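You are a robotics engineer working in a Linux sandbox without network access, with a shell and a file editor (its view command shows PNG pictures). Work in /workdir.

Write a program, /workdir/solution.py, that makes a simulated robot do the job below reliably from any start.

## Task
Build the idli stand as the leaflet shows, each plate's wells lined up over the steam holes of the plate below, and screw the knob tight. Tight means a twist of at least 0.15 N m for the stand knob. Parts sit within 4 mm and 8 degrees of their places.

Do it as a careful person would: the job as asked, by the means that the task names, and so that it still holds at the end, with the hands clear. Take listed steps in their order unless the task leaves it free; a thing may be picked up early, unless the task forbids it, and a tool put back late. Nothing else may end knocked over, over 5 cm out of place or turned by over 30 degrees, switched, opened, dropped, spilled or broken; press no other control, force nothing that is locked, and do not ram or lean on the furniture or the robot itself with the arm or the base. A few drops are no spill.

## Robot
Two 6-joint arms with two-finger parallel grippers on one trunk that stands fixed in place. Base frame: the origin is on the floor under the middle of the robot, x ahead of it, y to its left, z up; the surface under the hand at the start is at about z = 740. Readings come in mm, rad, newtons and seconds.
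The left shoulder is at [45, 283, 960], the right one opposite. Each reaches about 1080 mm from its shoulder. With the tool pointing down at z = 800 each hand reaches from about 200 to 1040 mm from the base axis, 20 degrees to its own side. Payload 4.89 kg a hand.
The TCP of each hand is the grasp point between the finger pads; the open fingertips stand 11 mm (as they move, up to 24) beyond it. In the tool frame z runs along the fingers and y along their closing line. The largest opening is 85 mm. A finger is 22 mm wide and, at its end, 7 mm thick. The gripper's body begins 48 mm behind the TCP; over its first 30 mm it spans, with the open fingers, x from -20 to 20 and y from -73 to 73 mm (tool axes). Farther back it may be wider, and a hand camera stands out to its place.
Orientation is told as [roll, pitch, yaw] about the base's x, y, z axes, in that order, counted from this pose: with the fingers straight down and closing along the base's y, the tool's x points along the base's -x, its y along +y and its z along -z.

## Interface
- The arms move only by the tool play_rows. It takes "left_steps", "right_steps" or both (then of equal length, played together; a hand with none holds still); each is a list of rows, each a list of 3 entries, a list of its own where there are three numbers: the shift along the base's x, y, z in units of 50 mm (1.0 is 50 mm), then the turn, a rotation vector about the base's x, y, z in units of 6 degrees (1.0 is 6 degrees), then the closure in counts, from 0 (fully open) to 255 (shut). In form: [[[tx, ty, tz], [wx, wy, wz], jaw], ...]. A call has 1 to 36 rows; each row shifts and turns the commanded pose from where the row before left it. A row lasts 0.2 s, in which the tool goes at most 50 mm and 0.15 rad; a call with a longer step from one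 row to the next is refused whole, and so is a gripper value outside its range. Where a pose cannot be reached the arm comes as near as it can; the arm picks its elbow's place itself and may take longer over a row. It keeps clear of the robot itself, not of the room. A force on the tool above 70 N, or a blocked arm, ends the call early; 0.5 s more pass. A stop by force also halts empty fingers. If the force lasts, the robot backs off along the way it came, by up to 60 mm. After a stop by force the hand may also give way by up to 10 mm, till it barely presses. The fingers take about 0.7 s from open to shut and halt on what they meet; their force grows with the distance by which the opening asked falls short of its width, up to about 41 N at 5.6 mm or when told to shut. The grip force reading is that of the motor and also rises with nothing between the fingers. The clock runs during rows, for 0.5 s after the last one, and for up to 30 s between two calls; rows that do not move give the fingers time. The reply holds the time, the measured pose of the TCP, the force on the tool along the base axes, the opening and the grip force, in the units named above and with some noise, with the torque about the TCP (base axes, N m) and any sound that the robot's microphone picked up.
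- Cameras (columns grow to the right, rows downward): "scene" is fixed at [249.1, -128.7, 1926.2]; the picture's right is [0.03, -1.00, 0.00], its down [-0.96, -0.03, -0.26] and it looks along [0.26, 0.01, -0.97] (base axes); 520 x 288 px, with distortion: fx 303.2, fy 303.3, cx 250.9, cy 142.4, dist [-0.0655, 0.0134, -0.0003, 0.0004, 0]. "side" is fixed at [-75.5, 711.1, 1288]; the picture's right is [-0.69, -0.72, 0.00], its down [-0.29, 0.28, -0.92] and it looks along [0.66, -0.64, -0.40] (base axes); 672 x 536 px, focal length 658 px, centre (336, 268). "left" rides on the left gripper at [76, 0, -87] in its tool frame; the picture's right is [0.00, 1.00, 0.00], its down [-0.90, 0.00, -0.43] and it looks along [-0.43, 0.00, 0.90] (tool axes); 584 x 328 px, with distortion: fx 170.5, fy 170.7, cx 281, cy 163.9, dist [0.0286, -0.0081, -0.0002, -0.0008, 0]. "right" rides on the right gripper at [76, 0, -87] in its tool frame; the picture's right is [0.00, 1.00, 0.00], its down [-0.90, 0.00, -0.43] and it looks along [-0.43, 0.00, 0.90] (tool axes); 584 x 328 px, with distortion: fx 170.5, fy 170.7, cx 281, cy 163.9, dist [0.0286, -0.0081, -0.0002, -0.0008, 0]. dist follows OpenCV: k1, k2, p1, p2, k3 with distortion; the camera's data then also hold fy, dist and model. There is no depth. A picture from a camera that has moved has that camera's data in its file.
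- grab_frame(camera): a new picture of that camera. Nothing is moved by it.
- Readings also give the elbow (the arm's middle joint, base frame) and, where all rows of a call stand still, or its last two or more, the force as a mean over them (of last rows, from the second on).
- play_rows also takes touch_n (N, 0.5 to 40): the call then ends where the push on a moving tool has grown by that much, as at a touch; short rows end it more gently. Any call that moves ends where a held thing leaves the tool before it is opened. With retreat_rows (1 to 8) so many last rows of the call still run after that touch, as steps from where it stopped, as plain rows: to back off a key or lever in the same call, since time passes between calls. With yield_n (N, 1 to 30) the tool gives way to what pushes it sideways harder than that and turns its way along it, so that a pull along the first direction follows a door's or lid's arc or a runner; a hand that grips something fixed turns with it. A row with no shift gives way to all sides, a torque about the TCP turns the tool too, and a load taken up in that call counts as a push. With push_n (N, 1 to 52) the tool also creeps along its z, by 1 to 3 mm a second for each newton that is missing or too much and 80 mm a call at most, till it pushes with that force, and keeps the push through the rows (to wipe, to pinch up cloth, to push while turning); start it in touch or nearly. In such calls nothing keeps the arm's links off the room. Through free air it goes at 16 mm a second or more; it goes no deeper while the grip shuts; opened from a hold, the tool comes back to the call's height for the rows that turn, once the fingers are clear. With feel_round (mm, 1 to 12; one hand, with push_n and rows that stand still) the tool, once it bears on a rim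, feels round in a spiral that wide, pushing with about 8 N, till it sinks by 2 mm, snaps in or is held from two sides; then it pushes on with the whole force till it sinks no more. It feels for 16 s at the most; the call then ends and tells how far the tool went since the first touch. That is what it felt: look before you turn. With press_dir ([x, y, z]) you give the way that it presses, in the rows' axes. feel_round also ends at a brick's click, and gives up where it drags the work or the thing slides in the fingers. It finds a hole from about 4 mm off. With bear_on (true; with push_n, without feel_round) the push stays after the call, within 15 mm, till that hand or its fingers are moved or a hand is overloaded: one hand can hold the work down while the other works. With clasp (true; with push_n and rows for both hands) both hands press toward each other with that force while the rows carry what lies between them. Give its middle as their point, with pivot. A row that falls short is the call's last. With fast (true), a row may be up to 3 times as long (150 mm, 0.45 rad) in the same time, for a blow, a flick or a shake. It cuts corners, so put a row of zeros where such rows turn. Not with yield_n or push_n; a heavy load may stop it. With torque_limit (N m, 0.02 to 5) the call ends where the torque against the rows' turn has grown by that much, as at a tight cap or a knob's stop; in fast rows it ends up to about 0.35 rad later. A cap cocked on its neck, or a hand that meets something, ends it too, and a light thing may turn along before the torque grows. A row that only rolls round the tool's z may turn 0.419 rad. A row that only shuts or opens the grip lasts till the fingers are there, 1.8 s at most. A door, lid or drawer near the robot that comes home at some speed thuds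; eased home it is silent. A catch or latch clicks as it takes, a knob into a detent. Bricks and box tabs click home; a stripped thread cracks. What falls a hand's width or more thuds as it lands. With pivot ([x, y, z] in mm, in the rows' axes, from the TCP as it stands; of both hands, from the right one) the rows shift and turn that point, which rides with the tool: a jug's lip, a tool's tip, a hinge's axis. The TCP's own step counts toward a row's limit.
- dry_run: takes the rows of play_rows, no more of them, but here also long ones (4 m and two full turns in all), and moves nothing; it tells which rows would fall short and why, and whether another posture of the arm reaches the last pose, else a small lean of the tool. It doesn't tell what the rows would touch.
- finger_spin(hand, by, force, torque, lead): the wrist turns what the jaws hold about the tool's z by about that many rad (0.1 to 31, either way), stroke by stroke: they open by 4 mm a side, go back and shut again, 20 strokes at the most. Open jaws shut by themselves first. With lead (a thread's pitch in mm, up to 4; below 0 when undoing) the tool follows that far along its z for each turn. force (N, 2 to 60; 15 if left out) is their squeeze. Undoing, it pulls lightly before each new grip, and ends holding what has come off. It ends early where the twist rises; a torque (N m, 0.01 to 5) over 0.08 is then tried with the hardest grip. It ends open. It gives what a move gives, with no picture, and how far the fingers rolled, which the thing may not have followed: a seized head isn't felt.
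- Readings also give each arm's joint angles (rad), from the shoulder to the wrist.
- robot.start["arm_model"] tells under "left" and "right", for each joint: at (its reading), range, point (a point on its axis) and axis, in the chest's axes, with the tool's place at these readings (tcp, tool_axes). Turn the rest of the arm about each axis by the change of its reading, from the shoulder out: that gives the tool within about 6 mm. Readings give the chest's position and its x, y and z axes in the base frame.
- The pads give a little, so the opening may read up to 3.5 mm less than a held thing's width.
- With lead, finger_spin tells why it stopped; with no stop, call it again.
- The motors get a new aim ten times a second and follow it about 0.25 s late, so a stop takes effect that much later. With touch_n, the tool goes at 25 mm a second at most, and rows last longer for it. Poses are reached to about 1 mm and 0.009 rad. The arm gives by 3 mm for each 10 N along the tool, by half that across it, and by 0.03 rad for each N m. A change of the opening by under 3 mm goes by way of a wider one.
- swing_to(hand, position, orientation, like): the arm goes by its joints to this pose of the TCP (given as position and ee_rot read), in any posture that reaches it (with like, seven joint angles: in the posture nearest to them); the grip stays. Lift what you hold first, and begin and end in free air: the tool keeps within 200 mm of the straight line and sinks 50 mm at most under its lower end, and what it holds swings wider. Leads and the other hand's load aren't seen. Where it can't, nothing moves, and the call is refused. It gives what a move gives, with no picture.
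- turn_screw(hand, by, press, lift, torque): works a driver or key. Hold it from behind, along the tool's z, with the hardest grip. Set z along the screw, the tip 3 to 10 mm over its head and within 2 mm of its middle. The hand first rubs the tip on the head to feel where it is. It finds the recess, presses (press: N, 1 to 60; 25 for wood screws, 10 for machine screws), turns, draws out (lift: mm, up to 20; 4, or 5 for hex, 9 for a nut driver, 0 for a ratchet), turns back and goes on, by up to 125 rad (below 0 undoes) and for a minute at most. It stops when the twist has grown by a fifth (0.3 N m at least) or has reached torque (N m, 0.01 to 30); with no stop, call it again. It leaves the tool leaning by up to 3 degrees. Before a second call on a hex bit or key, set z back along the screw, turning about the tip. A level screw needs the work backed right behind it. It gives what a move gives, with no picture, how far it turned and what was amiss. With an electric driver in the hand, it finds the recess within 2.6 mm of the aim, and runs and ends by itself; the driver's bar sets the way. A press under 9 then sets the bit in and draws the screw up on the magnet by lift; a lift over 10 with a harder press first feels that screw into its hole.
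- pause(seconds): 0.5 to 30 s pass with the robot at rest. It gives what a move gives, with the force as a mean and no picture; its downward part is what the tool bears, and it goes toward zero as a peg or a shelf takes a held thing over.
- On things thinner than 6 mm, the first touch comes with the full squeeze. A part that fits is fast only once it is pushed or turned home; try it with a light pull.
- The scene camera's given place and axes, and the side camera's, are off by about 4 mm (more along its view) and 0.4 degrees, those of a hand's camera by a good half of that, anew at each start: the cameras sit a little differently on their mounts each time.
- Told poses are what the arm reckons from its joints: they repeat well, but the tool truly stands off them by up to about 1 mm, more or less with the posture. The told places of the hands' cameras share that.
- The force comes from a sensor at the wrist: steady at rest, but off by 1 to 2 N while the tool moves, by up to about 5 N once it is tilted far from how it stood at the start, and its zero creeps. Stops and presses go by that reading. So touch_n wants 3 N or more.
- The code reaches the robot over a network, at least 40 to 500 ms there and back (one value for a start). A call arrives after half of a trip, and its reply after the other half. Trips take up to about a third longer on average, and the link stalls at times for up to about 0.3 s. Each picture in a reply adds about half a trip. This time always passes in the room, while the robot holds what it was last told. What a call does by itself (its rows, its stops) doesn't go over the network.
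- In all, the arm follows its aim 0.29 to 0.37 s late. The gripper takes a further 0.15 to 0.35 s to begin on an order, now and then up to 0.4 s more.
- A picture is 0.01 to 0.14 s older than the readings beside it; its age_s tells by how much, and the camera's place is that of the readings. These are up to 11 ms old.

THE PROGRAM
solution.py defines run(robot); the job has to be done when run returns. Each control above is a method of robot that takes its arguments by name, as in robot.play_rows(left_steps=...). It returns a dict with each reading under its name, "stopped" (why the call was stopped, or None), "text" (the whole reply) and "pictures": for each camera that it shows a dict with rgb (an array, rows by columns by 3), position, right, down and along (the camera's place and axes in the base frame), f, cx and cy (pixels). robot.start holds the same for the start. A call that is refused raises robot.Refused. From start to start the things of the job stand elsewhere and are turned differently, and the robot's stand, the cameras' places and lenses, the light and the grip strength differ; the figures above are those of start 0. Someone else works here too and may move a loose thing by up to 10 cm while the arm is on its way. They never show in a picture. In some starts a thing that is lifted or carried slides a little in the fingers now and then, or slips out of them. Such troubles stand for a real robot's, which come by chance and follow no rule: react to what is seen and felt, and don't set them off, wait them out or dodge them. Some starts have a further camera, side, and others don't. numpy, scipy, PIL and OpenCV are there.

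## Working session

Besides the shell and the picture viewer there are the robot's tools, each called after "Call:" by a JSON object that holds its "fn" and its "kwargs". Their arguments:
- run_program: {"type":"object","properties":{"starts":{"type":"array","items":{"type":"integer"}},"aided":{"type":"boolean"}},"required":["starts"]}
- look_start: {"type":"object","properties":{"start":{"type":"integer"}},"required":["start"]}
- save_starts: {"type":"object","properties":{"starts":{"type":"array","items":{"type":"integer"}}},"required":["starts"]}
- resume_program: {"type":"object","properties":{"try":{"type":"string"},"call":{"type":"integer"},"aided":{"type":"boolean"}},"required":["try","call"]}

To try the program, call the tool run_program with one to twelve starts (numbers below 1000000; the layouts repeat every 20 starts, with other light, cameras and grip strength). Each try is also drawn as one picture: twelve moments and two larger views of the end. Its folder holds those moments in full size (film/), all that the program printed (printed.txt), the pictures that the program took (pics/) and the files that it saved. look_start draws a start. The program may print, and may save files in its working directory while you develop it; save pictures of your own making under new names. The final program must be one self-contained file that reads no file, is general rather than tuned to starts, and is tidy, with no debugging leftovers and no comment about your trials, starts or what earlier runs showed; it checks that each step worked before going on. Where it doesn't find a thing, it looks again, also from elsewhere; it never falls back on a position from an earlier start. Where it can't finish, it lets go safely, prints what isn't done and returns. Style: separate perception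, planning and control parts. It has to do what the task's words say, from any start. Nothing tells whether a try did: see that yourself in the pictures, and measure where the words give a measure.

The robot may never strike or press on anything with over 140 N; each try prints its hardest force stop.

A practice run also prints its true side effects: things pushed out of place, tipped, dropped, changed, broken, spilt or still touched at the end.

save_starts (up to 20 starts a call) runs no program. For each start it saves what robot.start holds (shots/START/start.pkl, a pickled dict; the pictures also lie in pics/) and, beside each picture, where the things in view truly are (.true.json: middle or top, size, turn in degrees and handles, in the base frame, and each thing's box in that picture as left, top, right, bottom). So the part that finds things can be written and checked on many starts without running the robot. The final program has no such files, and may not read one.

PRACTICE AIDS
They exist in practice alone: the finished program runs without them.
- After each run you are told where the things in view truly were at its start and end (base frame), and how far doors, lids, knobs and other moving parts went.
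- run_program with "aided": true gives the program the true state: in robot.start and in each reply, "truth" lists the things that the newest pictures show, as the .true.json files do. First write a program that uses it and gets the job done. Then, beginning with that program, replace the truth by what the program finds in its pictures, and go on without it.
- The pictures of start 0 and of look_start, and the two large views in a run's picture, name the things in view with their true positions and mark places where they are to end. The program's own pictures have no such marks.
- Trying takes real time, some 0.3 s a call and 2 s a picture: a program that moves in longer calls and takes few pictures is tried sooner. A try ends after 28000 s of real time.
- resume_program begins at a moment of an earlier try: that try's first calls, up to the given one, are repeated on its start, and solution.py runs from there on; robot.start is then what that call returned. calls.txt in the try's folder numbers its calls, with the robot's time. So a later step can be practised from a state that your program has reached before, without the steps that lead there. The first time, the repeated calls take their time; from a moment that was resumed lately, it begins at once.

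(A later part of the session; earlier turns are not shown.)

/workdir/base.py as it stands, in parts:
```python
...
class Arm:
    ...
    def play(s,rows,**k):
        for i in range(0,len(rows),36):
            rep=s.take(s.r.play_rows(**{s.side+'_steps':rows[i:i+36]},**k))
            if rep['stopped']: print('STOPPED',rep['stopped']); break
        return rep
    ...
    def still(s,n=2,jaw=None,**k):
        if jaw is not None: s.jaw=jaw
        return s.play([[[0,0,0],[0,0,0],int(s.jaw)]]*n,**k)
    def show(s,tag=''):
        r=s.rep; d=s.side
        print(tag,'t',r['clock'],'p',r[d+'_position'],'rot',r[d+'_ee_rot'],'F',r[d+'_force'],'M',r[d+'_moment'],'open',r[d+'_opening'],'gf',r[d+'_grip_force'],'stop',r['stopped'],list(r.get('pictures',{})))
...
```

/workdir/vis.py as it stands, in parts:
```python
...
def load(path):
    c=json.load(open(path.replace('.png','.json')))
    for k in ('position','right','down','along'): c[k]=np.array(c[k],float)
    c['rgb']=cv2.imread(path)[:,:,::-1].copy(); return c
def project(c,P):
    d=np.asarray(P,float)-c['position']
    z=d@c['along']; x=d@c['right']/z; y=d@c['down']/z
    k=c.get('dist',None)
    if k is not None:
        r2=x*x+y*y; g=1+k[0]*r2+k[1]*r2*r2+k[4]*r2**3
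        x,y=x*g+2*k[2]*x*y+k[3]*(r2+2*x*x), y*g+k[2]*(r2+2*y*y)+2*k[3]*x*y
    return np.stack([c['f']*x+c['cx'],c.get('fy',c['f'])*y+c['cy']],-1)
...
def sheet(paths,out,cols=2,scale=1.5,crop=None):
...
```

View /workdir/pics/a.png

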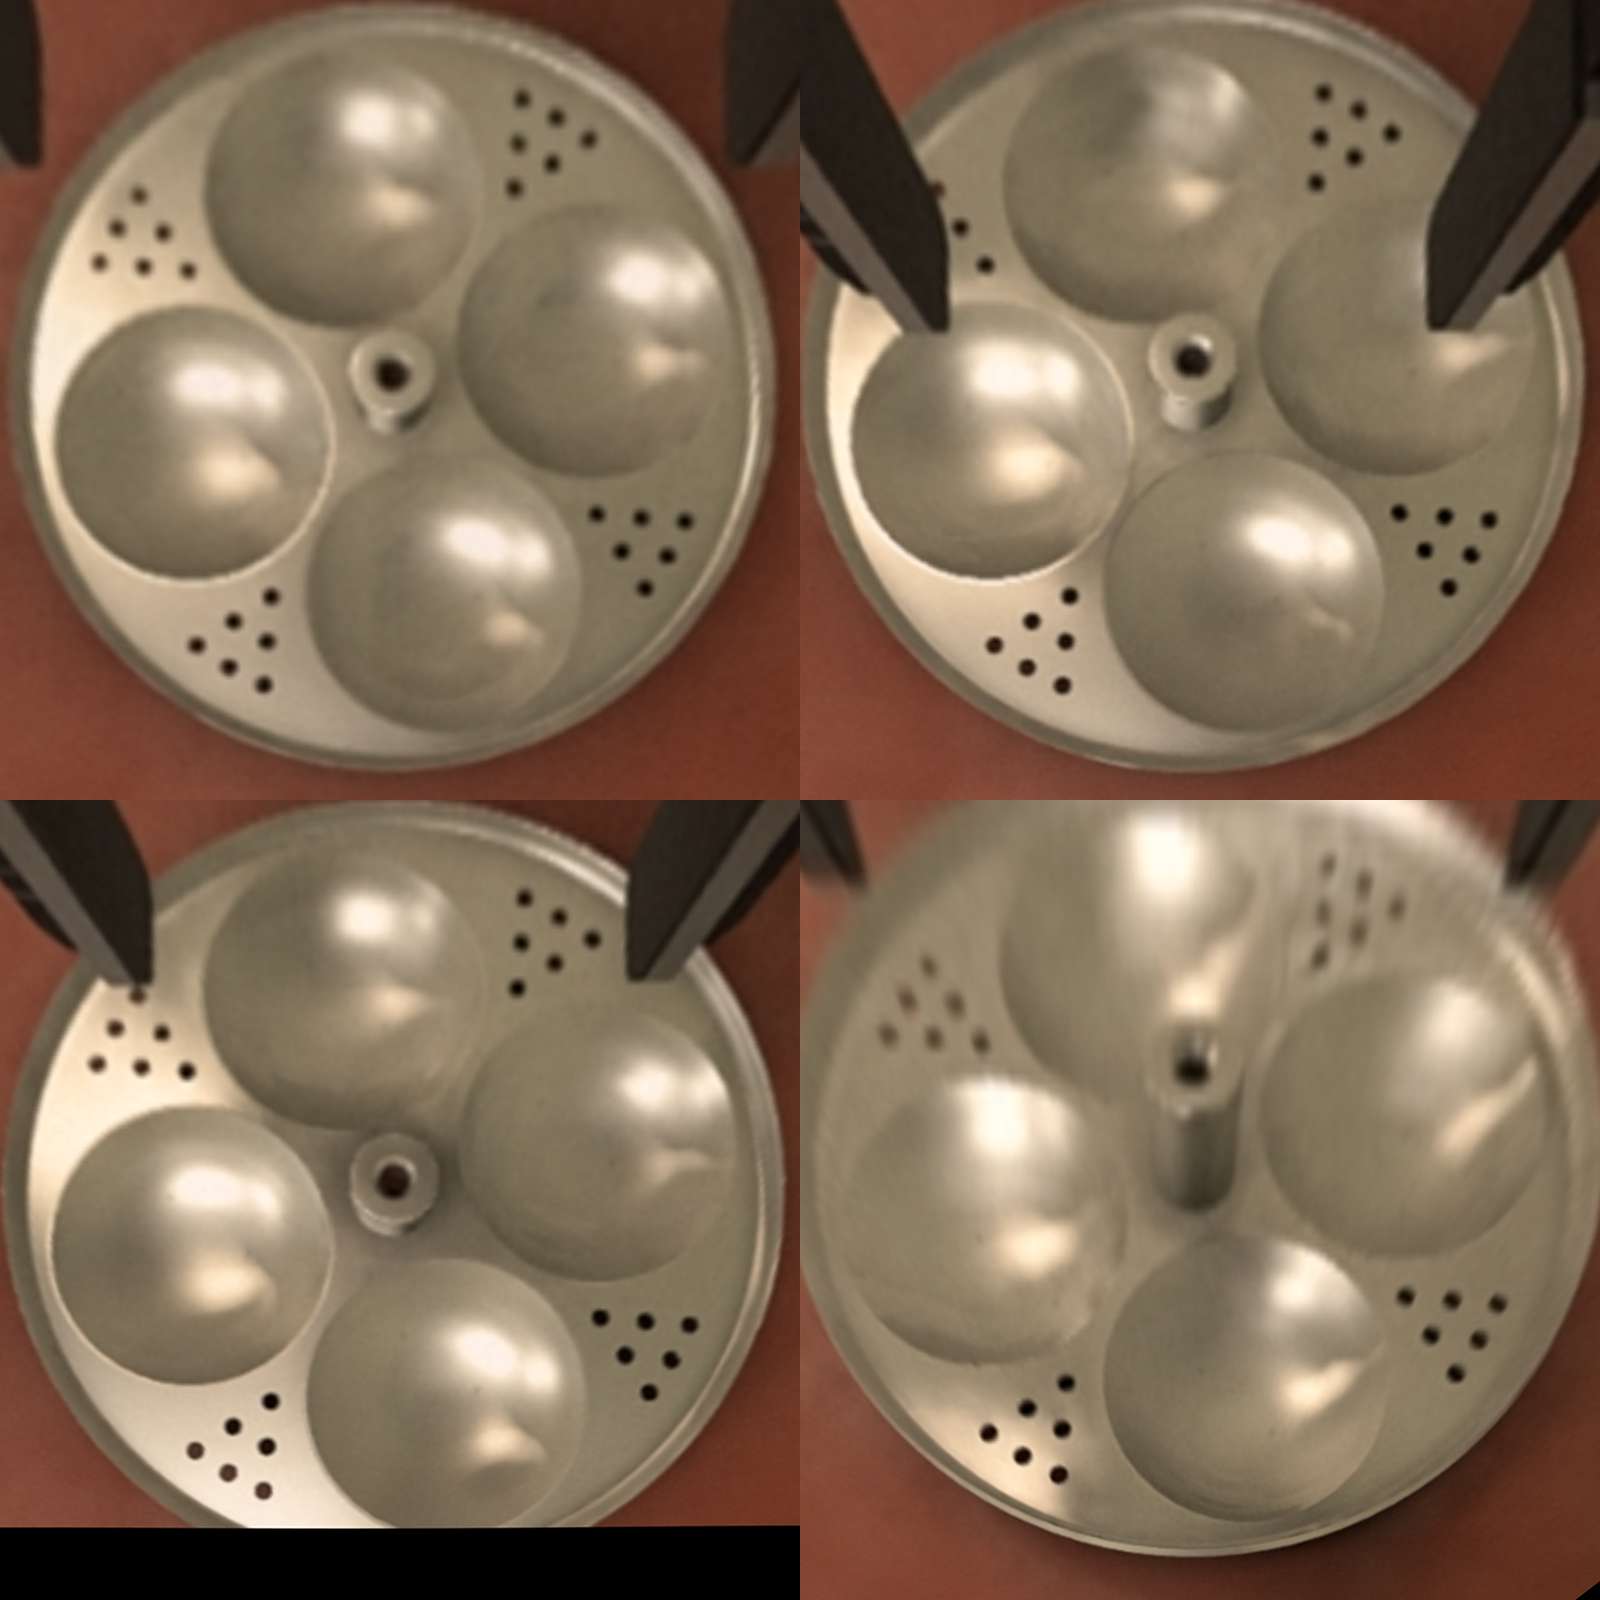

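View /workdir/pics/b.png

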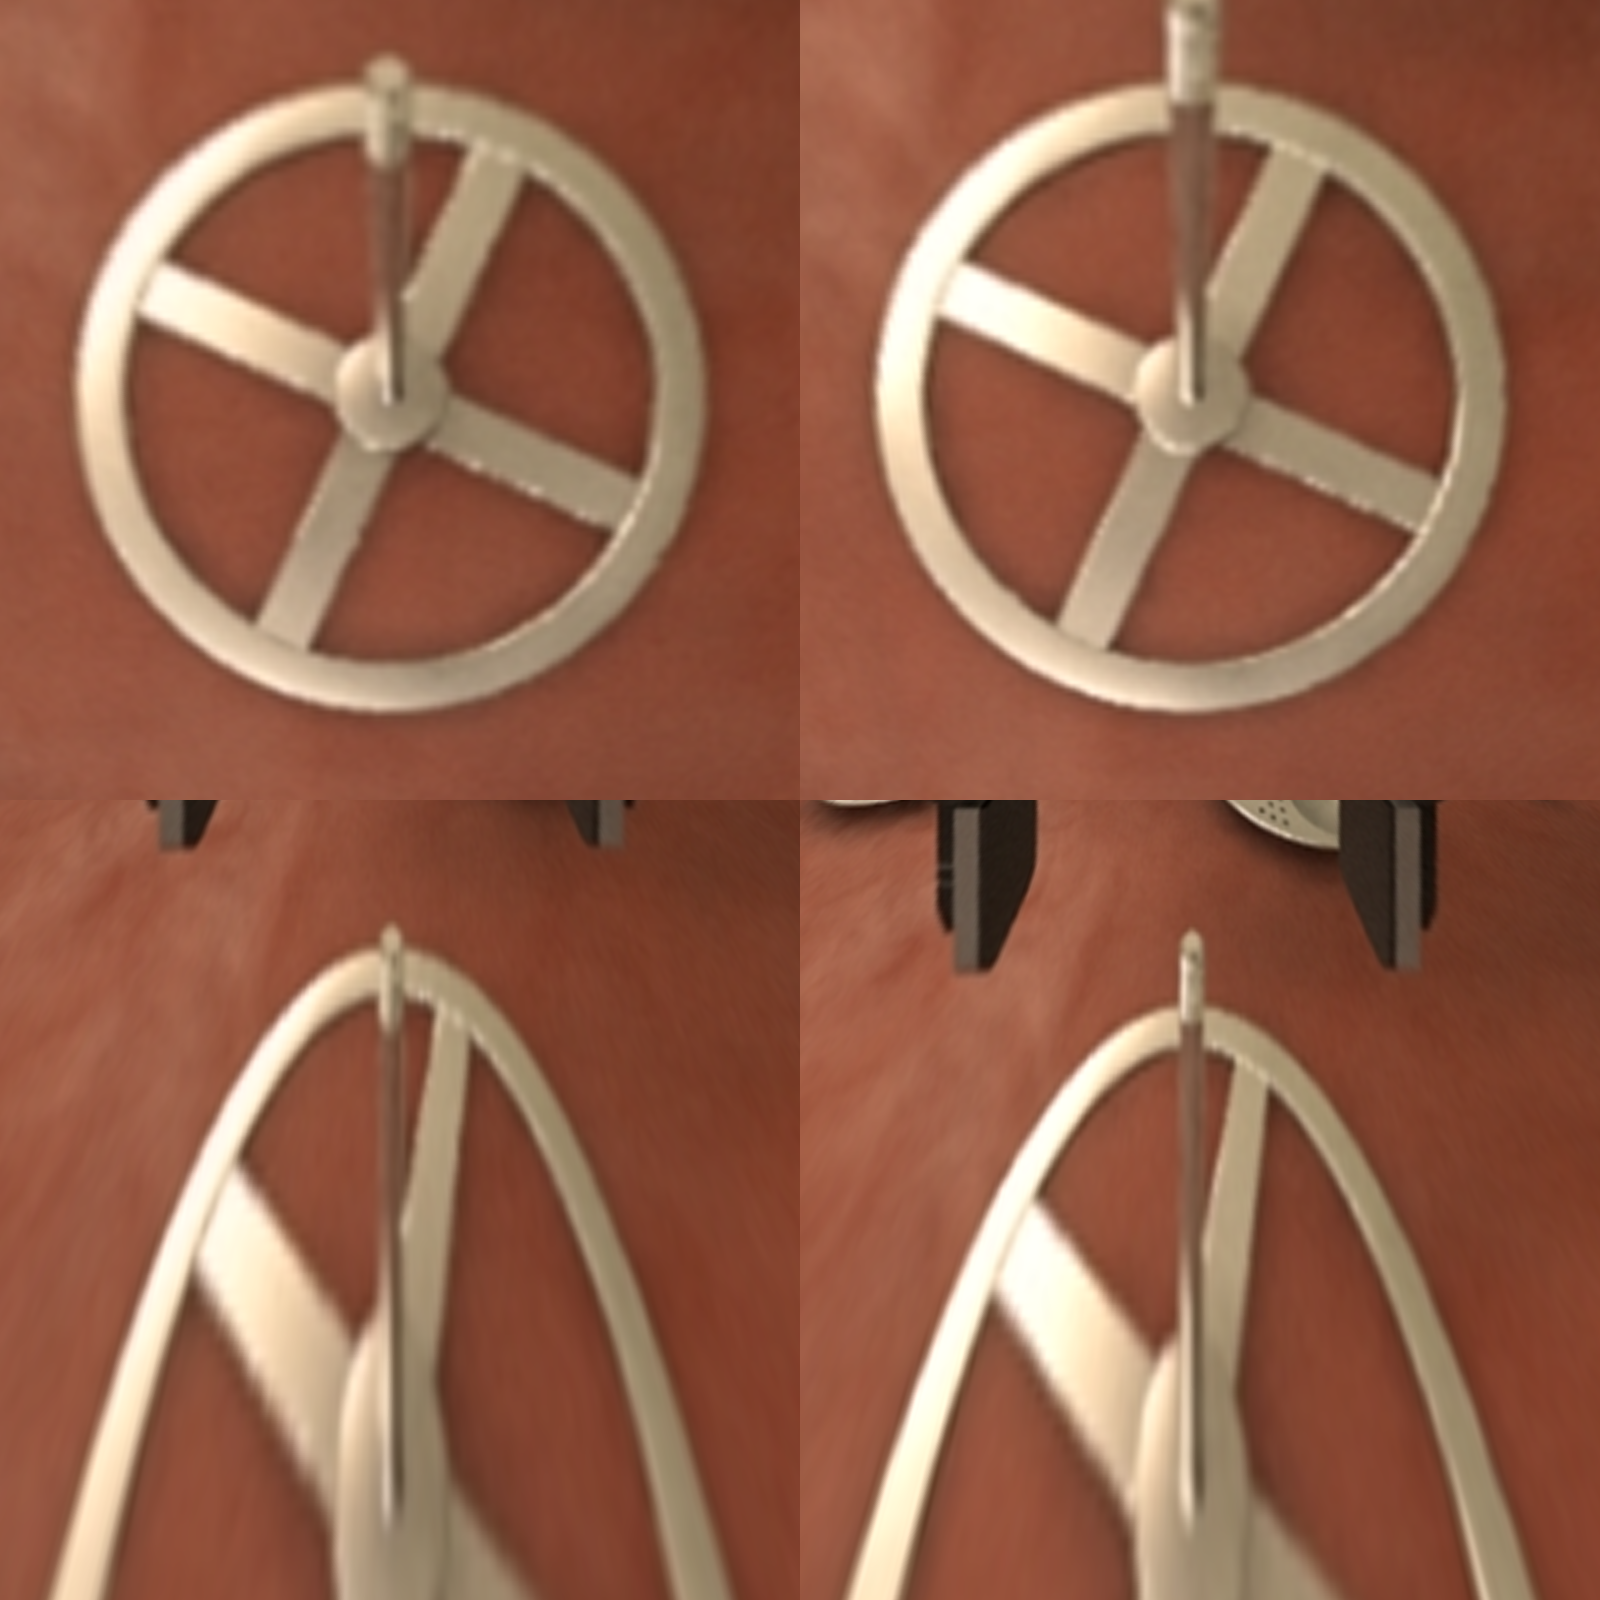

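```bash
cd /workdir; cat > m2.py <<'E'
from vis import *
from scipy.optimize import least_squares
from scipy.spatial.transform import Rotation as Rot
from scipy import ndimage as ndi
d='runs/003_start0/pics/'
cs=[load(d+f'{i:03d}_right.png') for i in (32,35,39,42)]
pat=[(58,0),(68,4.7),(68,-4.7),(78,0),(78,9.5),(78,-9.5)]
def model(pp):
    pts=[(pp[0],0),(pp[1],pp[2]),(pp[1],-pp[2]),(pp[3],0),(pp[4],pp[5]),(pp[4],-pp[5])]
    out=[]
    for k in range(4):
        a=np.radians(45+90*k)
        for u,v in pts: out.append([u*np.cos(a)-v*np.sin(a),u*np.sin(a)+v*np.cos(a),0])
    return np.array(out)
def blobs(c):
    g=c['rgb'].astype(np.float32)[:,:,1]
    bg=cv2.morphologyEx(g,cv2.MORPH_CLOSE,cv2.getStructuringElement(cv2.MORPH_ELLIPSE,(13,13)))
    r=(bg-g)/(bg+10)
    lab,n=ndi.label(r>0.25); out=[]
    for i,sl in enumerate(ndi.find_objects(lab),1):
        m=lab==i
        if m.sum()>80 or m.sum()<3: continue
        m=ndi.binary_dilation(m); w=np.clip(r-0.1,0,None)*m
        y,x=ndi.center_of_mass(w); out.append((x,y))
    return np.array(out)
B=[blobs(c) for c in cs]
def cam2(c,e):
    M=np.array([c['right'],c['down'],c['along']]).T
    c2=dict(c); c2['position']=c['position']+M@e[:3]; M2=M@Rot.from_rotvec(e[3:6]).as_matrix()
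    c2['right'],c2['down'],c2['along']=M2.T; return c2
x=np.array([654,-280,756.5,np.radians(-76),58,68,5.5,78,77,10.5,0,0,0,0,0,0.])
def proj(x,c):
    P=Rot.from_rotvec([0,0,x[3]]).apply(model(x[4:10]))+x[:3]
    return project(cam2(c,x[10:]),P)
for it,th in enumerate((4,3,2,1.5,1)):
    M=[]
    for c,b in zip(cs,B):
        q=proj(x,c); D=np.linalg.norm(q[:,None]-b[None],axis=2); j=D.argmin(1); ok=D.min(1)<th
        M.append((ok,b[j[ok]]))
    f=lambda x:np.concatenate([(proj(x,c)[ok]-b).ravel() for c,(ok,b) in zip(cs,M)]+[x[10:13]*0.05,x[13:]*30])
    r=least_squares(f,x,loss='soft_l1',f_scale=.3); x=r.x
    print([m[0].sum() for m in M],np.round(x,3),np.sqrt(np.mean(r.fun**2)))
print(np.hypot(x[5],x[6]),np.degrees(np.arctan2(x[6],x[5])),np.hypot(x[8],x[9]),np.degrees(np.arctan2(x[9],x[8])),np.degrees(x[3]))
np.save('x.npy',x)
ims=[]
for c in cs:
    c2=cam2(c,x[10:]); im=cv2.resize(c['rgb'][:,:,::-1],None,fx=6,fy=6,interpolation=cv2.INTER_CUBIC)
    t=np.linspace(0,2*np.pi,60)
    for rr,z,col in((10,768,(0,255,0)),(10,x[2],(255,0,0)),(3.5,768,(0,255,0)),(92,x[2]+5,(0,255,255))):
        q=(project(c2,np.c_[x[0]+rr*np.cos(t),x[1]+rr*np.sin(t),z+0*t])+.5)*6-.5
        for p in q: cv2.circle(im,tuple(int(v) for v in p),1,col,-1)
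    q=(project(c2,[x[0],x[1],768])*6).astype(int)
    ims.append(im[max(0,q[1]-420):q[1]+300,q[0]-450:q[0]+450])
sheet(ims,'pics/a.png',2,1)
E
python3 m2.py
cat base.py > solution.py; cat >> solution.py <<'E'
def run(robot):
    a=Arm(robot,'right')
    cmd=a.p.copy()
    def rel(d,w=(0,0,0),n=1,tail=0,**k):
        nonlocal cmd
        cmd=cmd+np.array(d)
        rows=[[[x/50/n for x in d],[x/6/n for x in w],a.jaw]]*n+[[[0,0,0],[0,0,0],a.jaw]]*tail
        r=a.play(rows,**k); print(d,w,'t',r['clock'],'err',np.round(a.p-cmd,2),r['right_ee_rot'],r['right_joint angles'],r['right_force'],r['stopped'])
    rel([0,100,-150],n=5); rel([0,0,0]); rel([0,0,0],n=3); rel([0,0,0],n=3)
    for ax in range(3):
        for sg in (1,-1):
            for i in range(7):
                d=[0,0,0]; d[ax]=0.3*sg; rel(d,tail=1)
    for i in range(5): rel([0,0,-10],n=2)
    for i in range(3): rel([0,0,-10],n=2,touch_n=3)
    for i in range(3): rel([0,0,10],n=2)
    for j in (0,50,100,130,150,170,190,200,210,220,230,255,100,0):
        a.still(1,jaw=j); a.show(f'jaw {j}')
    r=robot.dry_run(right_steps=[[[10,5,0],[0,0,0],0]]); print(r)
    r=robot.dry_run(right_steps=[[[1,1,0],[0,0,0],0]]); print({k:v for k,v in r.items() if k!='truth'})
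    r=robot.pause(seconds=1); print(r['text'])
E
```

```text
[np.int64(24), np.int64(21), np.int64(19), np.int64(23)] [ 6.52826e+02 -2.81618e+02  7.57708e+02 -1.32700e+00  5.80510e+01
  6.78870e+01  4.74800e+00  7.80550e+01  7.74880e+01  9.53800e+00
 -9.64000e-01 -3.26000e-01  9.21000e-01  1.00000e-03 -2.00000e-03
  3.00000e-03] 0.4403987280621559
[np.int64(24), np.int64(21), np.int64(23), np.int64(22)] [ 6.52761e+02 -2.81608e+02  7.57727e+02 -1.32700e+00  5.80630e+01
  6.79040e+01  4.74900e+00  7.80760e+01  7.74980e+01  9.53200e+00
 -9.37000e-01 -3.21000e-01  8.40000e-01  1.00000e-03 -2.00000e-03
  3.00000e-03] 0.10743803693621715
[np.int64(24), np.int64(21), np.int64(23), np.int64(22)] [ 6.52761e+02 -2.81608e+02  7.57727e+02 -1.32700e+00  5.80630e+01
  6.79040e+01  4.74900e+00  7.80760e+01  7.74980e+01  9.53200e+00
 -9.37000e-01 -3.21000e-01  8.40000e-01  1.00000e-03 -2.00000e-03
  3.00000e-03] 0.10743805084634844
[np.int64(24), np.int64(21), np.int64(23), np.int64(22)] [ 6.52761e+02 -2.81608e+02  7.57727e+02 -1.32700e+00  5.80630e+01
  6.79040e+01  4.74900e+00  7.80760e+01  7.74980e+01  9.53200e+00
 -9.37000e-01 -3.21000e-01  8.40000e-01  1.00000e-03 -2.00000e-03
  3.00000e-03] 0.10743805084634844
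[np.int64(24), np.int64(21), np.int64(23), np.int64(22)] [ 6.52761e+02 -2.81608e+02  7.57727e+02 -1.32700e+00  5.80630e+01
  6.79040e+01  4.74900e+00  7.80760e+01  7.74980e+01  9.53200e+00
 -9.37000e-01 -3.21000e-01  8.40000e-01  1.00000e-03 -2.00000e-03
  3.00000e-03] 0.10743805084634844
68.0693999921053 4.000546569682443 78.08217009461457 7.01185744096733 -76.01503973579722
```

View /workdir/pics/a.png

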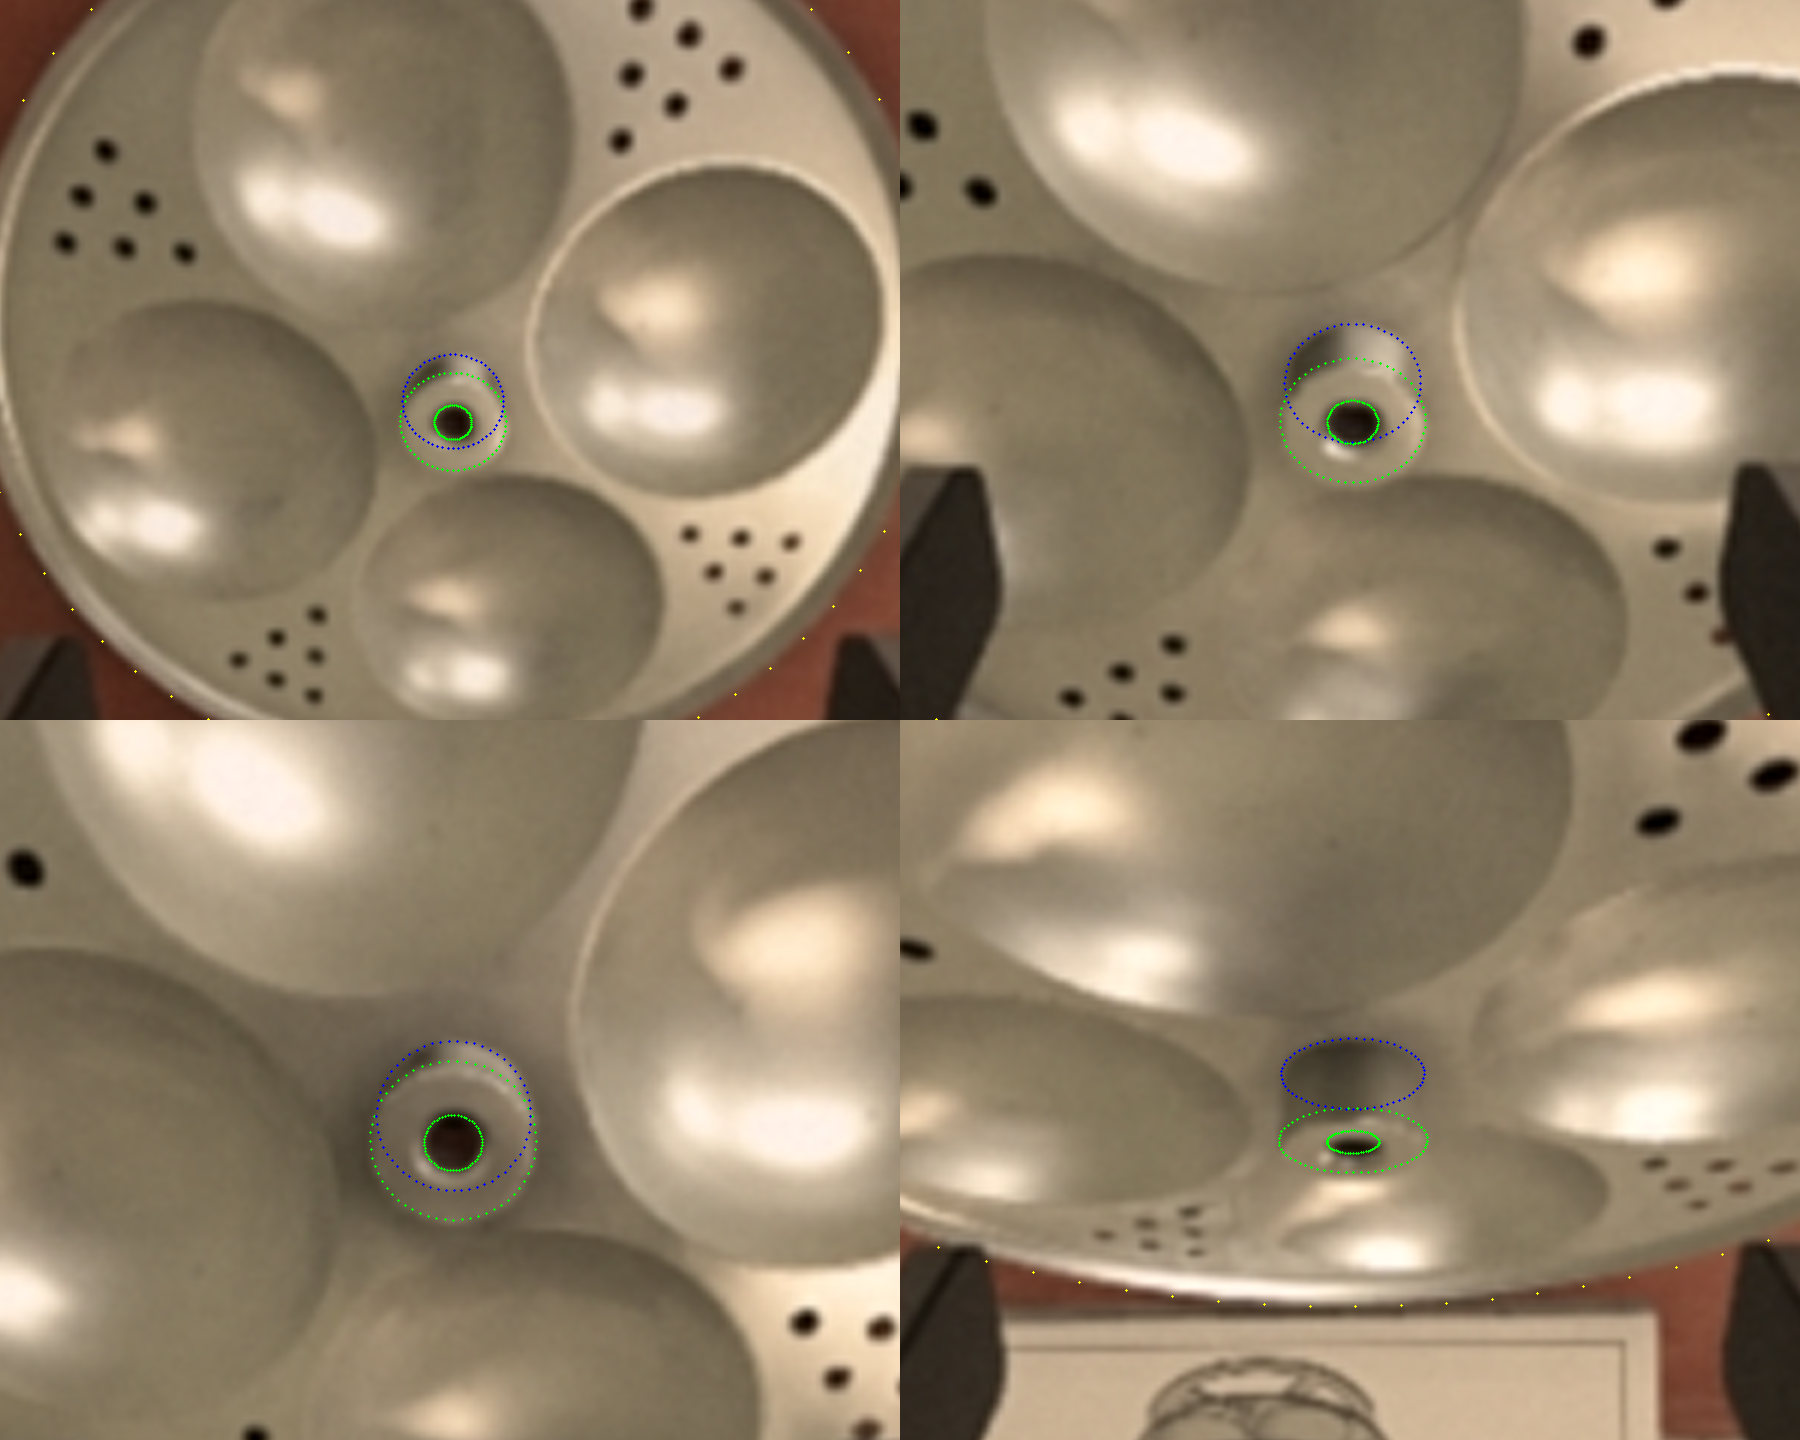

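Call:
{"fn": "run_program", "kwargs": {"starts": [0], "aided": true}}

```text
start 0: the program ran to its end; ended at 104 s after 74 calls; force stops 0; side effects: none; picture: runs/004_start0/film.png
truly, at the start (base frame, mm): idli stand foot middle [421.0, -176.0, 811.0], turned -25.0 degrees; spacer middle [466.0, -582.0, 750.0], turned 72.0 degrees; four-well plate middle [688.0, 98.0, 754.0], turned -128.0 degrees; spacer middle [627.0, -498.0, 750.0], turned 119.0 degrees; four-well plate middle [653.0, -282.0, 754.0], turned -76.0 degrees; spacer middle [452.0, -372.0, 750.0], turned -176.0 degrees; four-well plate middle [769.0, 370.0, 754.0], turned 170.0 degrees; stand knob middle [819.0, -76.0, 753.0], turned -137.0 degrees; leaflet middle [905.0, -409.0, 873.0], turned -89.0 degrees
truly, at the end (base frame, mm): idli stand foot middle [421.0, -176.0, 811.0], turned -25.0 degrees; spacer middle [466.0, -582.0, 750.0], turned 72.0 degrees; four-well plate middle [688.0, 98.0, 754.0], turned -128.0 degrees; spacer middle [627.0, -498.0, 750.0], turned 119.0 degrees; four-well plate middle [653.0, -282.0, 754.0], turned -76.0 degrees; spacer middle [452.0, -372.0, 750.0], turned -176.0 degrees; four-well plate middle [769.0, 370.0, 754.0], turned 170.0 degrees; stand knob middle [819.0, -76.0, 753.0], turned -137.0 degrees; leaflet middle [905.0, -409.0, 873.0], turned -89.0 degrees
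, 'text': 'right hand would fall short: row 1 (row 1: joint 3 at its end (1 is at the shoulder); short by 260.0 mm and 0.0 rad; no clear posture reaches the last pose from here)', 'right hand would fall short': 'row 1 (row 1: joint 3 at its end (1 is at the shoulder); short by 260.0 mm and 0.0 rad; no clear posture reaches the last pose from here)', 'truth': [{'name': 'idli stand foot', 'centre': [421.0, -176.0, 811.0], 'size': [156.0, 156.0, 142.0], 'yaw': -25.0, 'tilt': 0, 'foot_top_z': [740.0, 882.0]}, {'name': 'spacer', 'centre': [466.0, -582.0, 750.0], 'size': [18.0, 17.0, 20.0], 'yaw': 72.0, 'tilt': 0, 'foot_top_z': [740.0, 760.0]}, {'name': 'four-well plate', 'centre': [688.0, 98.0, 754.0], 'size': [184.0, 184.0, 28.0], 'yaw': -128.0, 'tilt': 0, 'foot_top_z': [740.0, 768.0]}, {'name': 'spacer', 'centre': [627.0, -498.0, 750.0], 'size': [18.0, 17.0, 20.0], 'yaw': 119.0, 'tilt': 0, 'foot_top_z': [740.0, 760.0]}, {'name': 'four-well plate', 'centre': [653.0, -282.0, 754.0], 'size': [184.0, 184.0, 28.0], 'yaw': -76.0, 'tilt': 0, 'foot_top_z': [740.0, 768.0]}, {'name': 'spacer', 'centre': [452.0, -372.0, 750.0], 'size': [18.0, 17.0, 20.0], 'yaw': -176.0, 'tilt': 0, 'foot_top_z': [740.0, 760.0]}, {'name': 'four-well plate', 'centre': [769.0, 370.0, 754.0], 'size': [184.0, 184.0, 28.0], 'yaw': 170.0, 'tilt': 0, 'foot_top_z': [740.0, 768.0]}, {'name': 'stand knob', 'centre': [819.0, -76.0, 753.0], 'size': [31.0, 31.0, 27.0], 'yaw': -137.0, 'tilt': 0, 'foot_top_z': [740.0, 767.0]}, {'name': 'leaflet', 'centre': [905.0, -409.0, 873.0], 'size': [420.0, 193.0, 265.0], 'yaw': -89.0, 'tilt': 0, 'foot_top_z': [740.0, 1005.0]}], 'pictures': {}}
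{'stopped': None, 'text': 'every row is in reach', 'every row is in reach': '', 'pictures': {}}
clock: 103.6
left_position: [507.4, 237.9, 1086.1]
left_ee_rot: [0.0, 0.0, 0.0]
left_force: [0.1, -0.7, 0.2]
left_mean force: [-0.08, -0.7, 0.02]
left_moment: [0.09, 0.02, -0.01]
left_opening: 85.3
left_grip_force: 0.0
left_joint angles: [0.105, -0.056, 0.0, 1.77, 1.714, 1.571, 0.105]
left_elbow: [35.9, 416.2, 1384.0]
right_position: [616.7, -165.0, 883.0]
right_ee_rot: [0.0, -0.002, 0.002]
right_force: [0.2, 0.0, 0.4]
right_mean force: [-0.18, 0.05, 0.39]
right_moment: [0.01, 0.04, 0.02]
right_opening: 85.3
right_grip_force: 0.1
right_joint angles: [0.209, 0.422, 0.0, 1.752, 2.176, 1.571, 0.208]
right_elbow: [229.1, -377.1, 1348.2]
chest position: [0.0, -0.1, 960.1]
chest axes: [[1.0, 0.0, 0.0], [0.0, 1.0, 0.0], [0.0, 0.0, 1.0]]
```

```bash
cd /workdir; cut -c1-220 runs/004_start0/printed.txt | head -75
```

```text
[0, 100, -150] (0, 0, 0) t 1.8 err [ 0.3  0.9 -0.2] [-0.002, -0.002, 0.002] [0.211, 0.363, 0.0, 1.691, 2.056, 1.573, 0.209] [-0.2, 0.6, 0.6] None
[0, 0, 0] (0, 0, 0) t 3.0 err [ 0.4  0.1 -0.1] [0.0, -0.002, 0.002] [0.209, 0.361, 0.0, 1.693, 2.058, 1.571, 0.208] [-0.6, -0.7, 0.5] None
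[0, 0, 0] (0, 0, 0) t 4.5 err [ 0.4  0.1 -0.1] [0.0, -0.002, 0.002] [0.209, 0.361, 0.0, 1.693, 2.058, 1.571, 0.208] [-0.8, -0.8, 0.7] None
[0, 0, 0] (0, 0, 0) t 6.0 err [ 0.4  0.1 -0.1] [0.0, -0.002, 0.002] [0.209, 0.361, 0.0, 1.693, 2.058, 1.571, 0.208] [-0.7, -0.6, 0.7] None
[0.3, 0, 0] (0, 0, 0) t 7.4 err [ 0.1  0.1 -0.1] [0.0, -0.002, 0.002] [0.209, 0.361, 0.0, 1.693, 2.058, 1.571, 0.208] [-1.0, -0.3, 0.6] None
[0.3, 0, 0] (0, 0, 0) t 8.8 err [-0.2  0.1 -0.1] [0.0, -0.002, 0.002] [0.209, 0.361, 0.0, 1.693, 2.058, 1.571, 0.208] [-0.6, 0.0, 0.6] None
[0.3, 0, 0] (0, 0, 0) t 10.1 err [ 0.3  0.1 -0.1] [0.0, -0.002, 0.002] [0.209, 0.365, 0.0, 1.691, 2.056, 1.571, 0.208] [-0.8, -0.1, 0.2] None
[0.3, 0, 0] (0, 0, 0) t 11.4 err [0.  0.1 0. ] [0.0, -0.002, 0.002] [0.209, 0.365, 0.0, 1.691, 2.056, 1.571, 0.208] [-0.5, 0.2, 0.6] None
[0.3, 0, 0] (0, 0, 0) t 12.8 err [-0.3  0.1  0. ] [0.0, -0.002, 0.002] [0.209, 0.365, 0.0, 1.691, 2.056, 1.571, 0.208] [-0.3, 0.1, 0.8] None
[0.3, 0, 0] (0, 0, 0) t 14.1 err [ 0.5  0.2 -0.1] [0.0, -0.002, 0.002] [0.209, 0.367, 0.0, 1.688, 2.056, 1.571, 0.208] [-0.3, -0.1, 0.3] None
[0.3, 0, 0] (0, 0, 0) t 15.4 err [0.2 0.3 0. ] [0.0, -0.002, 0.002] [0.209, 0.367, 0.0, 1.688, 2.056, 1.571, 0.208] [-0.3, 0.0, 0.5] None
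[-0.3, 0, 0] (0, 0, 0) t 16.8 err [0.5 0.3 0. ] [0.0, -0.002, 0.002] [0.209, 0.367, 0.0, 1.688, 2.056, 1.571, 0.208] [-0.5, -0.1, 0.5] None
[-0.3, 0, 0] (0, 0, 0) t 18.1 err [0.8 0.3 0. ] [0.0, -0.002, 0.002] [0.209, 0.367, 0.0, 1.688, 2.056, 1.571, 0.208] [-0.7, 0.1, 0.5] None
[-0.3, 0, 0] (0, 0, 0) t 19.4 err [ 0.   0.1 -0.3] [0.0, -0.002, 0.002] [0.209, 0.365, 0.0, 1.691, 2.056, 1.571, 0.208] [-0.7, 0.2, 0.4] None
[-0.3, 0, 0] (0, 0, 0) t 20.8 err [ 0.3  0.1 -0.3] [0.0, -0.002, 0.002] [0.209, 0.365, 0.0, 1.691, 2.056, 1.571, 0.208] [-0.3, 0.2, 0.8] None
[-0.3, 0, 0] (0, 0, 0) t 22.1 err [ 0.6  0.1 -0.3] [0.0, -0.002, 0.002] [0.209, 0.365, 0.0, 1.691, 2.056, 1.571, 0.208] [-0.3, -0.3, 0.3] None
[-0.3, 0, 0] (0, 0, 0) t 23.5 err [ 0.1 -0.   0. ] [0.0, -0.002, 0.002] [0.209, 0.361, 0.0, 1.693, 2.058, 1.571, 0.208] [-0.2, -0.2, -0.1] None
[-0.3, 0, 0] (0, 0, 0) t 24.8 err [ 0.4 -0.  -0.1] [0.0, -0.002, 0.002] [0.209, 0.361, 0.0, 1.693, 2.058, 1.571, 0.208] [0.1, -0.4, 0.2] None
[0, 0.3, 0] (0, 0, 0) t 26.1 err [ 0.4 -0.3 -0.1] [0.0, -0.002, 0.002] [0.209, 0.361, 0.0, 1.693, 2.058, 1.571, 0.208] [-0.5, -0.7, 0.0] None
[0, 0.3, 0] (0, 0, 0) t 27.5 err [ 0.5 -0.6 -0.1] [0.0, -0.002, 0.002] [0.209, 0.361, 0.0, 1.693, 2.058, 1.571, 0.208] [-0.2, -0.1, 0.3] None
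[0, 0.3, 0] (0, 0, 0) t 28.8 err [ 0.2  0.2 -0.1] [0.0, -0.002, 0.002] [0.211, 0.363, 0.0, 1.693, 2.058, 1.571, 0.209] [-0.2, -0.4, 0.6] None
[0, 0.3, 0] (0, 0, 0) t 30.2 err [ 0.2 -0.1 -0.1] [0.0, -0.002, 0.002] [0.211, 0.363, 0.0, 1.693, 2.058, 1.571, 0.209] [-0.1, 0.0, 0.6] None
[0, 0.3, 0] (0, 0, 0) t 31.6 err [ 0.2 -0.4 -0.1] [0.0, -0.002, 0.002] [0.211, 0.363, 0.0, 1.693, 2.058, 1.571, 0.209] [-0.2, -0.4, 0.3] None
[0, 0.3, 0] (0, 0, 0) t 32.9 err [0.4 0.5 0. ] [0.0, -0.002, 0.002] [0.213, 0.363, 0.0, 1.691, 2.056, 1.571, 0.211] [-0.3, 0.1, 0.4] None
[0, 0.3, 0] (0, 0, 0) t 34.3 err [0.4 0.2 0. ] [0.0, -0.002, 0.002] [0.213, 0.363, 0.0, 1.691, 2.056, 1.571, 0.211] [-0.2, -0.2, 0.5] None
[0, -0.3, 0] (0, 0, 0) t 35.6 err [0.4 0.5 0. ] [0.0, -0.002, 0.002] [0.213, 0.363, 0.0, 1.691, 2.056, 1.571, 0.211] [0.0, -0.3, 0.6] None
[0, -0.3, 0] (0, 0, 0) t 37.0 err [0.4 0.8 0. ] [0.0, -0.002, 0.002] [0.213, 0.363, 0.0, 1.691, 2.056, 1.571, 0.211] [-0.2, -0.1, 0.8] None
[0, -0.3, 0] (0, 0, 0) t 38.4 err [ 0.3 -0.2 -0.1] [0.0, -0.002, 0.002] [0.211, 0.363, 0.0, 1.693, 2.056, 1.571, 0.209] [-0.3, 0.1, 0.6] None
[0, -0.3, 0] (0, 0, 0) t 39.7 err [ 0.3  0.2 -0.1] [0.0, -0.002, 0.002] [0.211, 0.363, 0.0, 1.693, 2.056, 1.571, 0.209] [-0.3, -0.2, 0.2] None
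[0, -0.3, 0] (0, 0, 0) t 41.0 err [ 0.3  0.5 -0.1] [0.0, -0.002, 0.002] [0.211, 0.363, 0.0, 1.693, 2.056, 1.571, 0.209] [-0.1, -0.1, 0.5] None
[0, -0.3, 0] (0, 0, 0) t 42.4 err [ 0.4 -0.5  0.1] [0.0, -0.002, 0.002] [0.209, 0.361, 0.0, 1.693, 2.058, 1.571, 0.208] [-0.8, 0.0, 0.4] None
[0, -0.3, 0] (0, 0, 0) t 43.7 err [ 0.4 -0.1  0.1] [0.0, -0.002, 0.002] [0.209, 0.361, 0.0, 1.693, 2.058, 1.571, 0.208] [-0.3, 0.3, 0.3] None
[0, 0, 0.3] (0, 0, 0) t 45.1 err [ 0.4 -0.1 -0.2] [0.0, -0.002, 0.002] [0.209, 0.361, 0.0, 1.693, 2.058, 1.571, 0.208] [-0.6, -0.1, 0.4] None
[0, 0, 0.3] (0, 0, 0) t 46.5 err [ 0.4 -0.1 -0.5] [0.0, -0.002, 0.002] [0.209, 0.361, 0.0, 1.693, 2.058, 1.571, 0.208] [-0.5, -0.2, 0.1] None
[0, 0, 0.3] (0, 0, 0) t 47.8 err [ 0.2 -0.   0.1] [0.0, -0.002, 0.002] [0.209, 0.361, 0.0, 1.691, 2.054, 1.571, 0.208] [-0.1, -0.3, 0.4] None
[0, 0, 0.3] (0, 0, 0) t 49.2 err [ 0.2 -0.  -0.2] [0.0, -0.002, 0.002] [0.209, 0.361, 0.0, 1.691, 2.054, 1.571, 0.208] [-0.4, -0.1, 0.2] None
[0, 0, 0.3] (0, 0, 0) t 50.5 err [ 0.2 -0.1 -0.5] [0.0, -0.002, 0.002] [0.209, 0.361, 0.0, 1.691, 2.054, 1.571, 0.208] [-0.4, 0.0, -0.2] None
[0, 0, 0.3] (0, 0, 0) t 51.9 err [ 0.2  0.2 -0.2] [0.0, -0.002, 0.002] [0.209, 0.36, 0.0, 1.691, 2.053, 1.571, 0.208] [-0.5, 0.0, 0.3] None
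[0, 0, 0.3] (0, 0, 0) t 53.2 err [ 0.2  0.1 -0.5] [0.0, -0.002, 0.002] [0.209, 0.36, 0.0, 1.691, 2.053, 1.571, 0.208] [-0.4, -0.2, 0.3] None
[0, 0, -0.3] (0, 0, 0) t 54.6 err [ 0.2  0.1 -0.2] [0.0, -0.002, 0.002] [0.209, 0.36, 0.0, 1.691, 2.053, 1.571, 0.208] [-0.5, -0.3, 0.0] None
[0, 0, -0.3] (0, 0, 0) t 56.0 err [ 0.3  0.1 -0.5] [0.0, -0.002, 0.002] [0.209, 0.361, 0.0, 1.691, 2.054, 1.571, 0.208] [-0.4, 0.4, 0.6] None
[0, 0, -0.3] (0, 0, 0) t 57.3 err [ 0.2  0.1 -0.2] [0.0, -0.002, 0.002] [0.209, 0.361, 0.0, 1.691, 2.054, 1.571, 0.208] [-0.6, 0.0, 0.4] None
[0, 0, -0.3] (0, 0, 0) t 58.7 err [0.2 0.1 0.1] [0.0, -0.002, 0.002] [0.209, 0.361, 0.0, 1.691, 2.054, 1.571, 0.208] [-0.3, 0.5, 0.4] None
[0, 0, -0.3] (0, 0, 0) t 60.0 err [0.2 0.1 0.4] [0.0, -0.002, 0.002] [0.209, 0.361, 0.0, 1.691, 2.054, 1.571, 0.208] [0.1, 0.3, 0.8] None
[0, 0, -0.3] (0, 0, 0) t 61.4 err [ 0.2 -0.1 -0.3] [0.0, -0.002, 0.002] [0.209, 0.361, 0.0, 1.693, 2.058, 1.571, 0.208] [-0.6, -0.4, 0.6] None
[0, 0, -0.3] (0, 0, 0) t 62.7 err [ 0.2 -0.1  0. ] [0.0, -0.002, 0.002] [0.209, 0.361, 0.0, 1.693, 2.058, 1.571, 0.208] [-0.2, -0.4, 0.6] None
[0, 0, -10] (0, 0, 0) t 64.1 err [ 0.4 -0.  -0.3] [0.0, -0.002, 0.002] [0.209, 0.374, 0.0, 1.705, 2.08, 1.571, 0.208] [-0.5, -0.3, 0.9] None
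[0, 0, -10] (0, 0, 0) t 65.4 err [ 0.1  0.1 -0.2] [0.0, -0.002, 0.002] [0.209, 0.386, 0.0, 1.717, 2.105, 1.571, 0.208] [-0.1, -0.3, 1.4] None
[0, 0, -10] (0, 0, 0) t 66.8 err [ 0.5  0.1 -0.5] [0.0, -0.002, 0.002] [0.209, 0.398, 0.0, 1.73, 2.129, 1.571, 0.208] [-0.2, 0.0, 0.8] None
[0, 0, -10] (0, 0, 0) t 68.1 err [ 0.4 -0.1 -0.1] [0.0, -0.002, 0.002] [0.209, 0.41, 0.0, 1.74, 2.152, 1.571, 0.208] [-0.3, 0.2, 0.6] None
[0, 0, -10] (0, 0, 0) t 69.5 err [0.3 0.1 0.1] [0.0, -0.002, 0.002] [0.209, 0.424, 0.0, 1.751, 2.176, 1.571, 0.208] [-0.7, 0.0, 0.8] None
[0, 0, -10] (0, 0, 0) t 70.8 err [ 0.4 -0.1 -0.3] [0.0, -0.002, 0.002] [0.209, 0.438, 0.0, 1.759, 2.199, 1.571, 0.208] [-0.4, 0.1, 1.1] None
[0, 0, -10] (0, 0, 0) t 72.2 err [-0.3 -0.2  0. ] [0.0, -0.002, 0.002] [0.209, 0.45, 0.0, 1.772, 2.224, 1.571, 0.208] [0.2, -0.2, 1.2] None
[0, 0, -10] (0, 0, 0) t 73.5 err [-0.3 -0.   0.2] [0.0, -0.002, 0.002] [0.209, 0.466, 0.0, 1.78, 2.246, 1.571, 0.208] [-0.3, 0.0, 0.4] None
[0, 0, 10] (0, 0, 0) t 74.8 err [ 0.1 -0.  -0.4] [0.0, -0.002, 0.002] [0.209, 0.45, 0.0, 1.772, 2.225, 1.571, 0.208] [-0.4, 0.3, 0.0] None
[0, 0, 10] (0, 0, 0) t 76.2 err [ 0.  -0.1 -0.1] [0.0, -0.002, 0.002] [0.209, 0.436, 0.0, 1.763, 2.201, 1.571, 0.208] [-0.6, -0.1, 0.2] None
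[0, 0, 10] (0, 0, 0) t 77.5 err [-0.1 -0.1  0.1] [0.0, -0.002, 0.002] [0.209, 0.422, 0.0, 1.752, 2.176, 1.571, 0.208] [-0.2, -0.6, 0.3] None
jaw 0 t 78.7 p [616.7, -165.0, 883.0] rot [0.0, -0.002, 0.002] F [-0.1, -0.5, 0.8] M [0.08, -0.01, 0.01] open 85.3 gf 0.1 stop None []
jaw 50 t 80.5 p [616.7, -165.0, 883.0] rot [0.0, -0.002, 0.002] F [-0.3, -0.1, 0.8] M [0.03, -0.02, 0.02] open 68.5 gf 0.1 stop None []
jaw 100 t 82.1 p [616.7, -165.0, 883.0] rot [0.0, -0.002, 0.002] F [-0.2, 0.1, 0.5] M [0.01, -0.01, 0.02] open 52.5 gf 0.0 stop None []
jaw 130 t 83.6 p [616.7, -165.0, 883.0] rot [0.0, -0.002, 0.002] F [-0.4, -0.3, 0.8] M [0.05, -0.04, 0.01] open 42.0 gf 0.1 stop None []
jaw 150 t 85.1 p [616.7, -165.0, 883.0] rot [0.0, -0.002, 0.002] F [-0.2, -0.2, 0.6] M [0.05, 0.0, -0.01] open 35.3 gf 0.1 stop None []
jaw 170 t 86.7 p [616.7, -165.0, 883.0] rot [0.0, -0.002, 0.002] F [-0.2, -0.3, 0.2] M [0.06, -0.01, 0.0] open 27.9 gf 0.1 stop None []
jaw 190 t 88.8 p [616.7, -165.0, 883.0] rot [0.0, -0.002, 0.002] F [-0.2, 0.1, 0.3] M [0.0, -0.01, 0.02] open 22.1 gf 0.1 stop None []
jaw 200 t 90.7 p [616.7, -165.0, 883.0] rot [0.0, -0.002, 0.002] F [-0.3, 0.0, 0.3] M [0.02, -0.03, 0.01] open 18.1 gf 0.1 stop None []
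jaw 210 t 92.4 p [616.7, -165.0, 883.0] rot [0.0, -0.002, 0.002] F [-0.2, 0.1, 0.5] M [0.0, -0.02, 0.0] open 15.1 gf 0.1 stop None []
jaw 220 t 94.2 p [616.7, -165.0, 883.0] rot [0.0, -0.002, 0.002] F [-0.3, -0.1, 0.5] M [0.03, -0.03, 0.0] open 11.1 gf 0.1 stop None []
jaw 230 t 96.0 p [616.7, -165.0, 883.0] rot [0.0, -0.002, 0.002] F [0.2, 0.0, 0.1] M [0.03, 0.04, 0.01] open 8.0 gf 0.0 stop None []
jaw 255 t 97.6 p [616.7, -165.0, 883.0] rot [0.0, -0.002, 0.002] F [0.3, 0.1, 0.1] M [0.0, 0.07, 0.02] open 0.0 gf 31.4 stop None []
jaw 100 t 99.6 p [616.7, -165.0, 883.0] rot [0.0, -0.002, 0.002] F [-0.4, 0.0, 0.3] M [0.01, -0.04, 0.02] open 51.7 gf 0.0 stop None []
jaw 0 t 101.1 p [616.7, -165.0, 883.0] rot [0.0, -0.002, 0.002] F [-0.2, 0.4, 0.3] M [-0.04, -0.02, 0.01] open 85.3 gf 0.0 stop None []
{'stopped': None, 'text': 'right hand would fall short: row 1 (row 1: joint 3 at its end (1 is at the shoulder); short by 260.0 mm and 0.0 rad; no clear posture reaches the last pose from here)', 'right hand would fall s
{'stopped': None, 'text': 'every row is in reach', 'every row is in reach': '', 'pictures': {}}
clock: 103.6
left_position: [507.4, 237.9, 1086.1]
```

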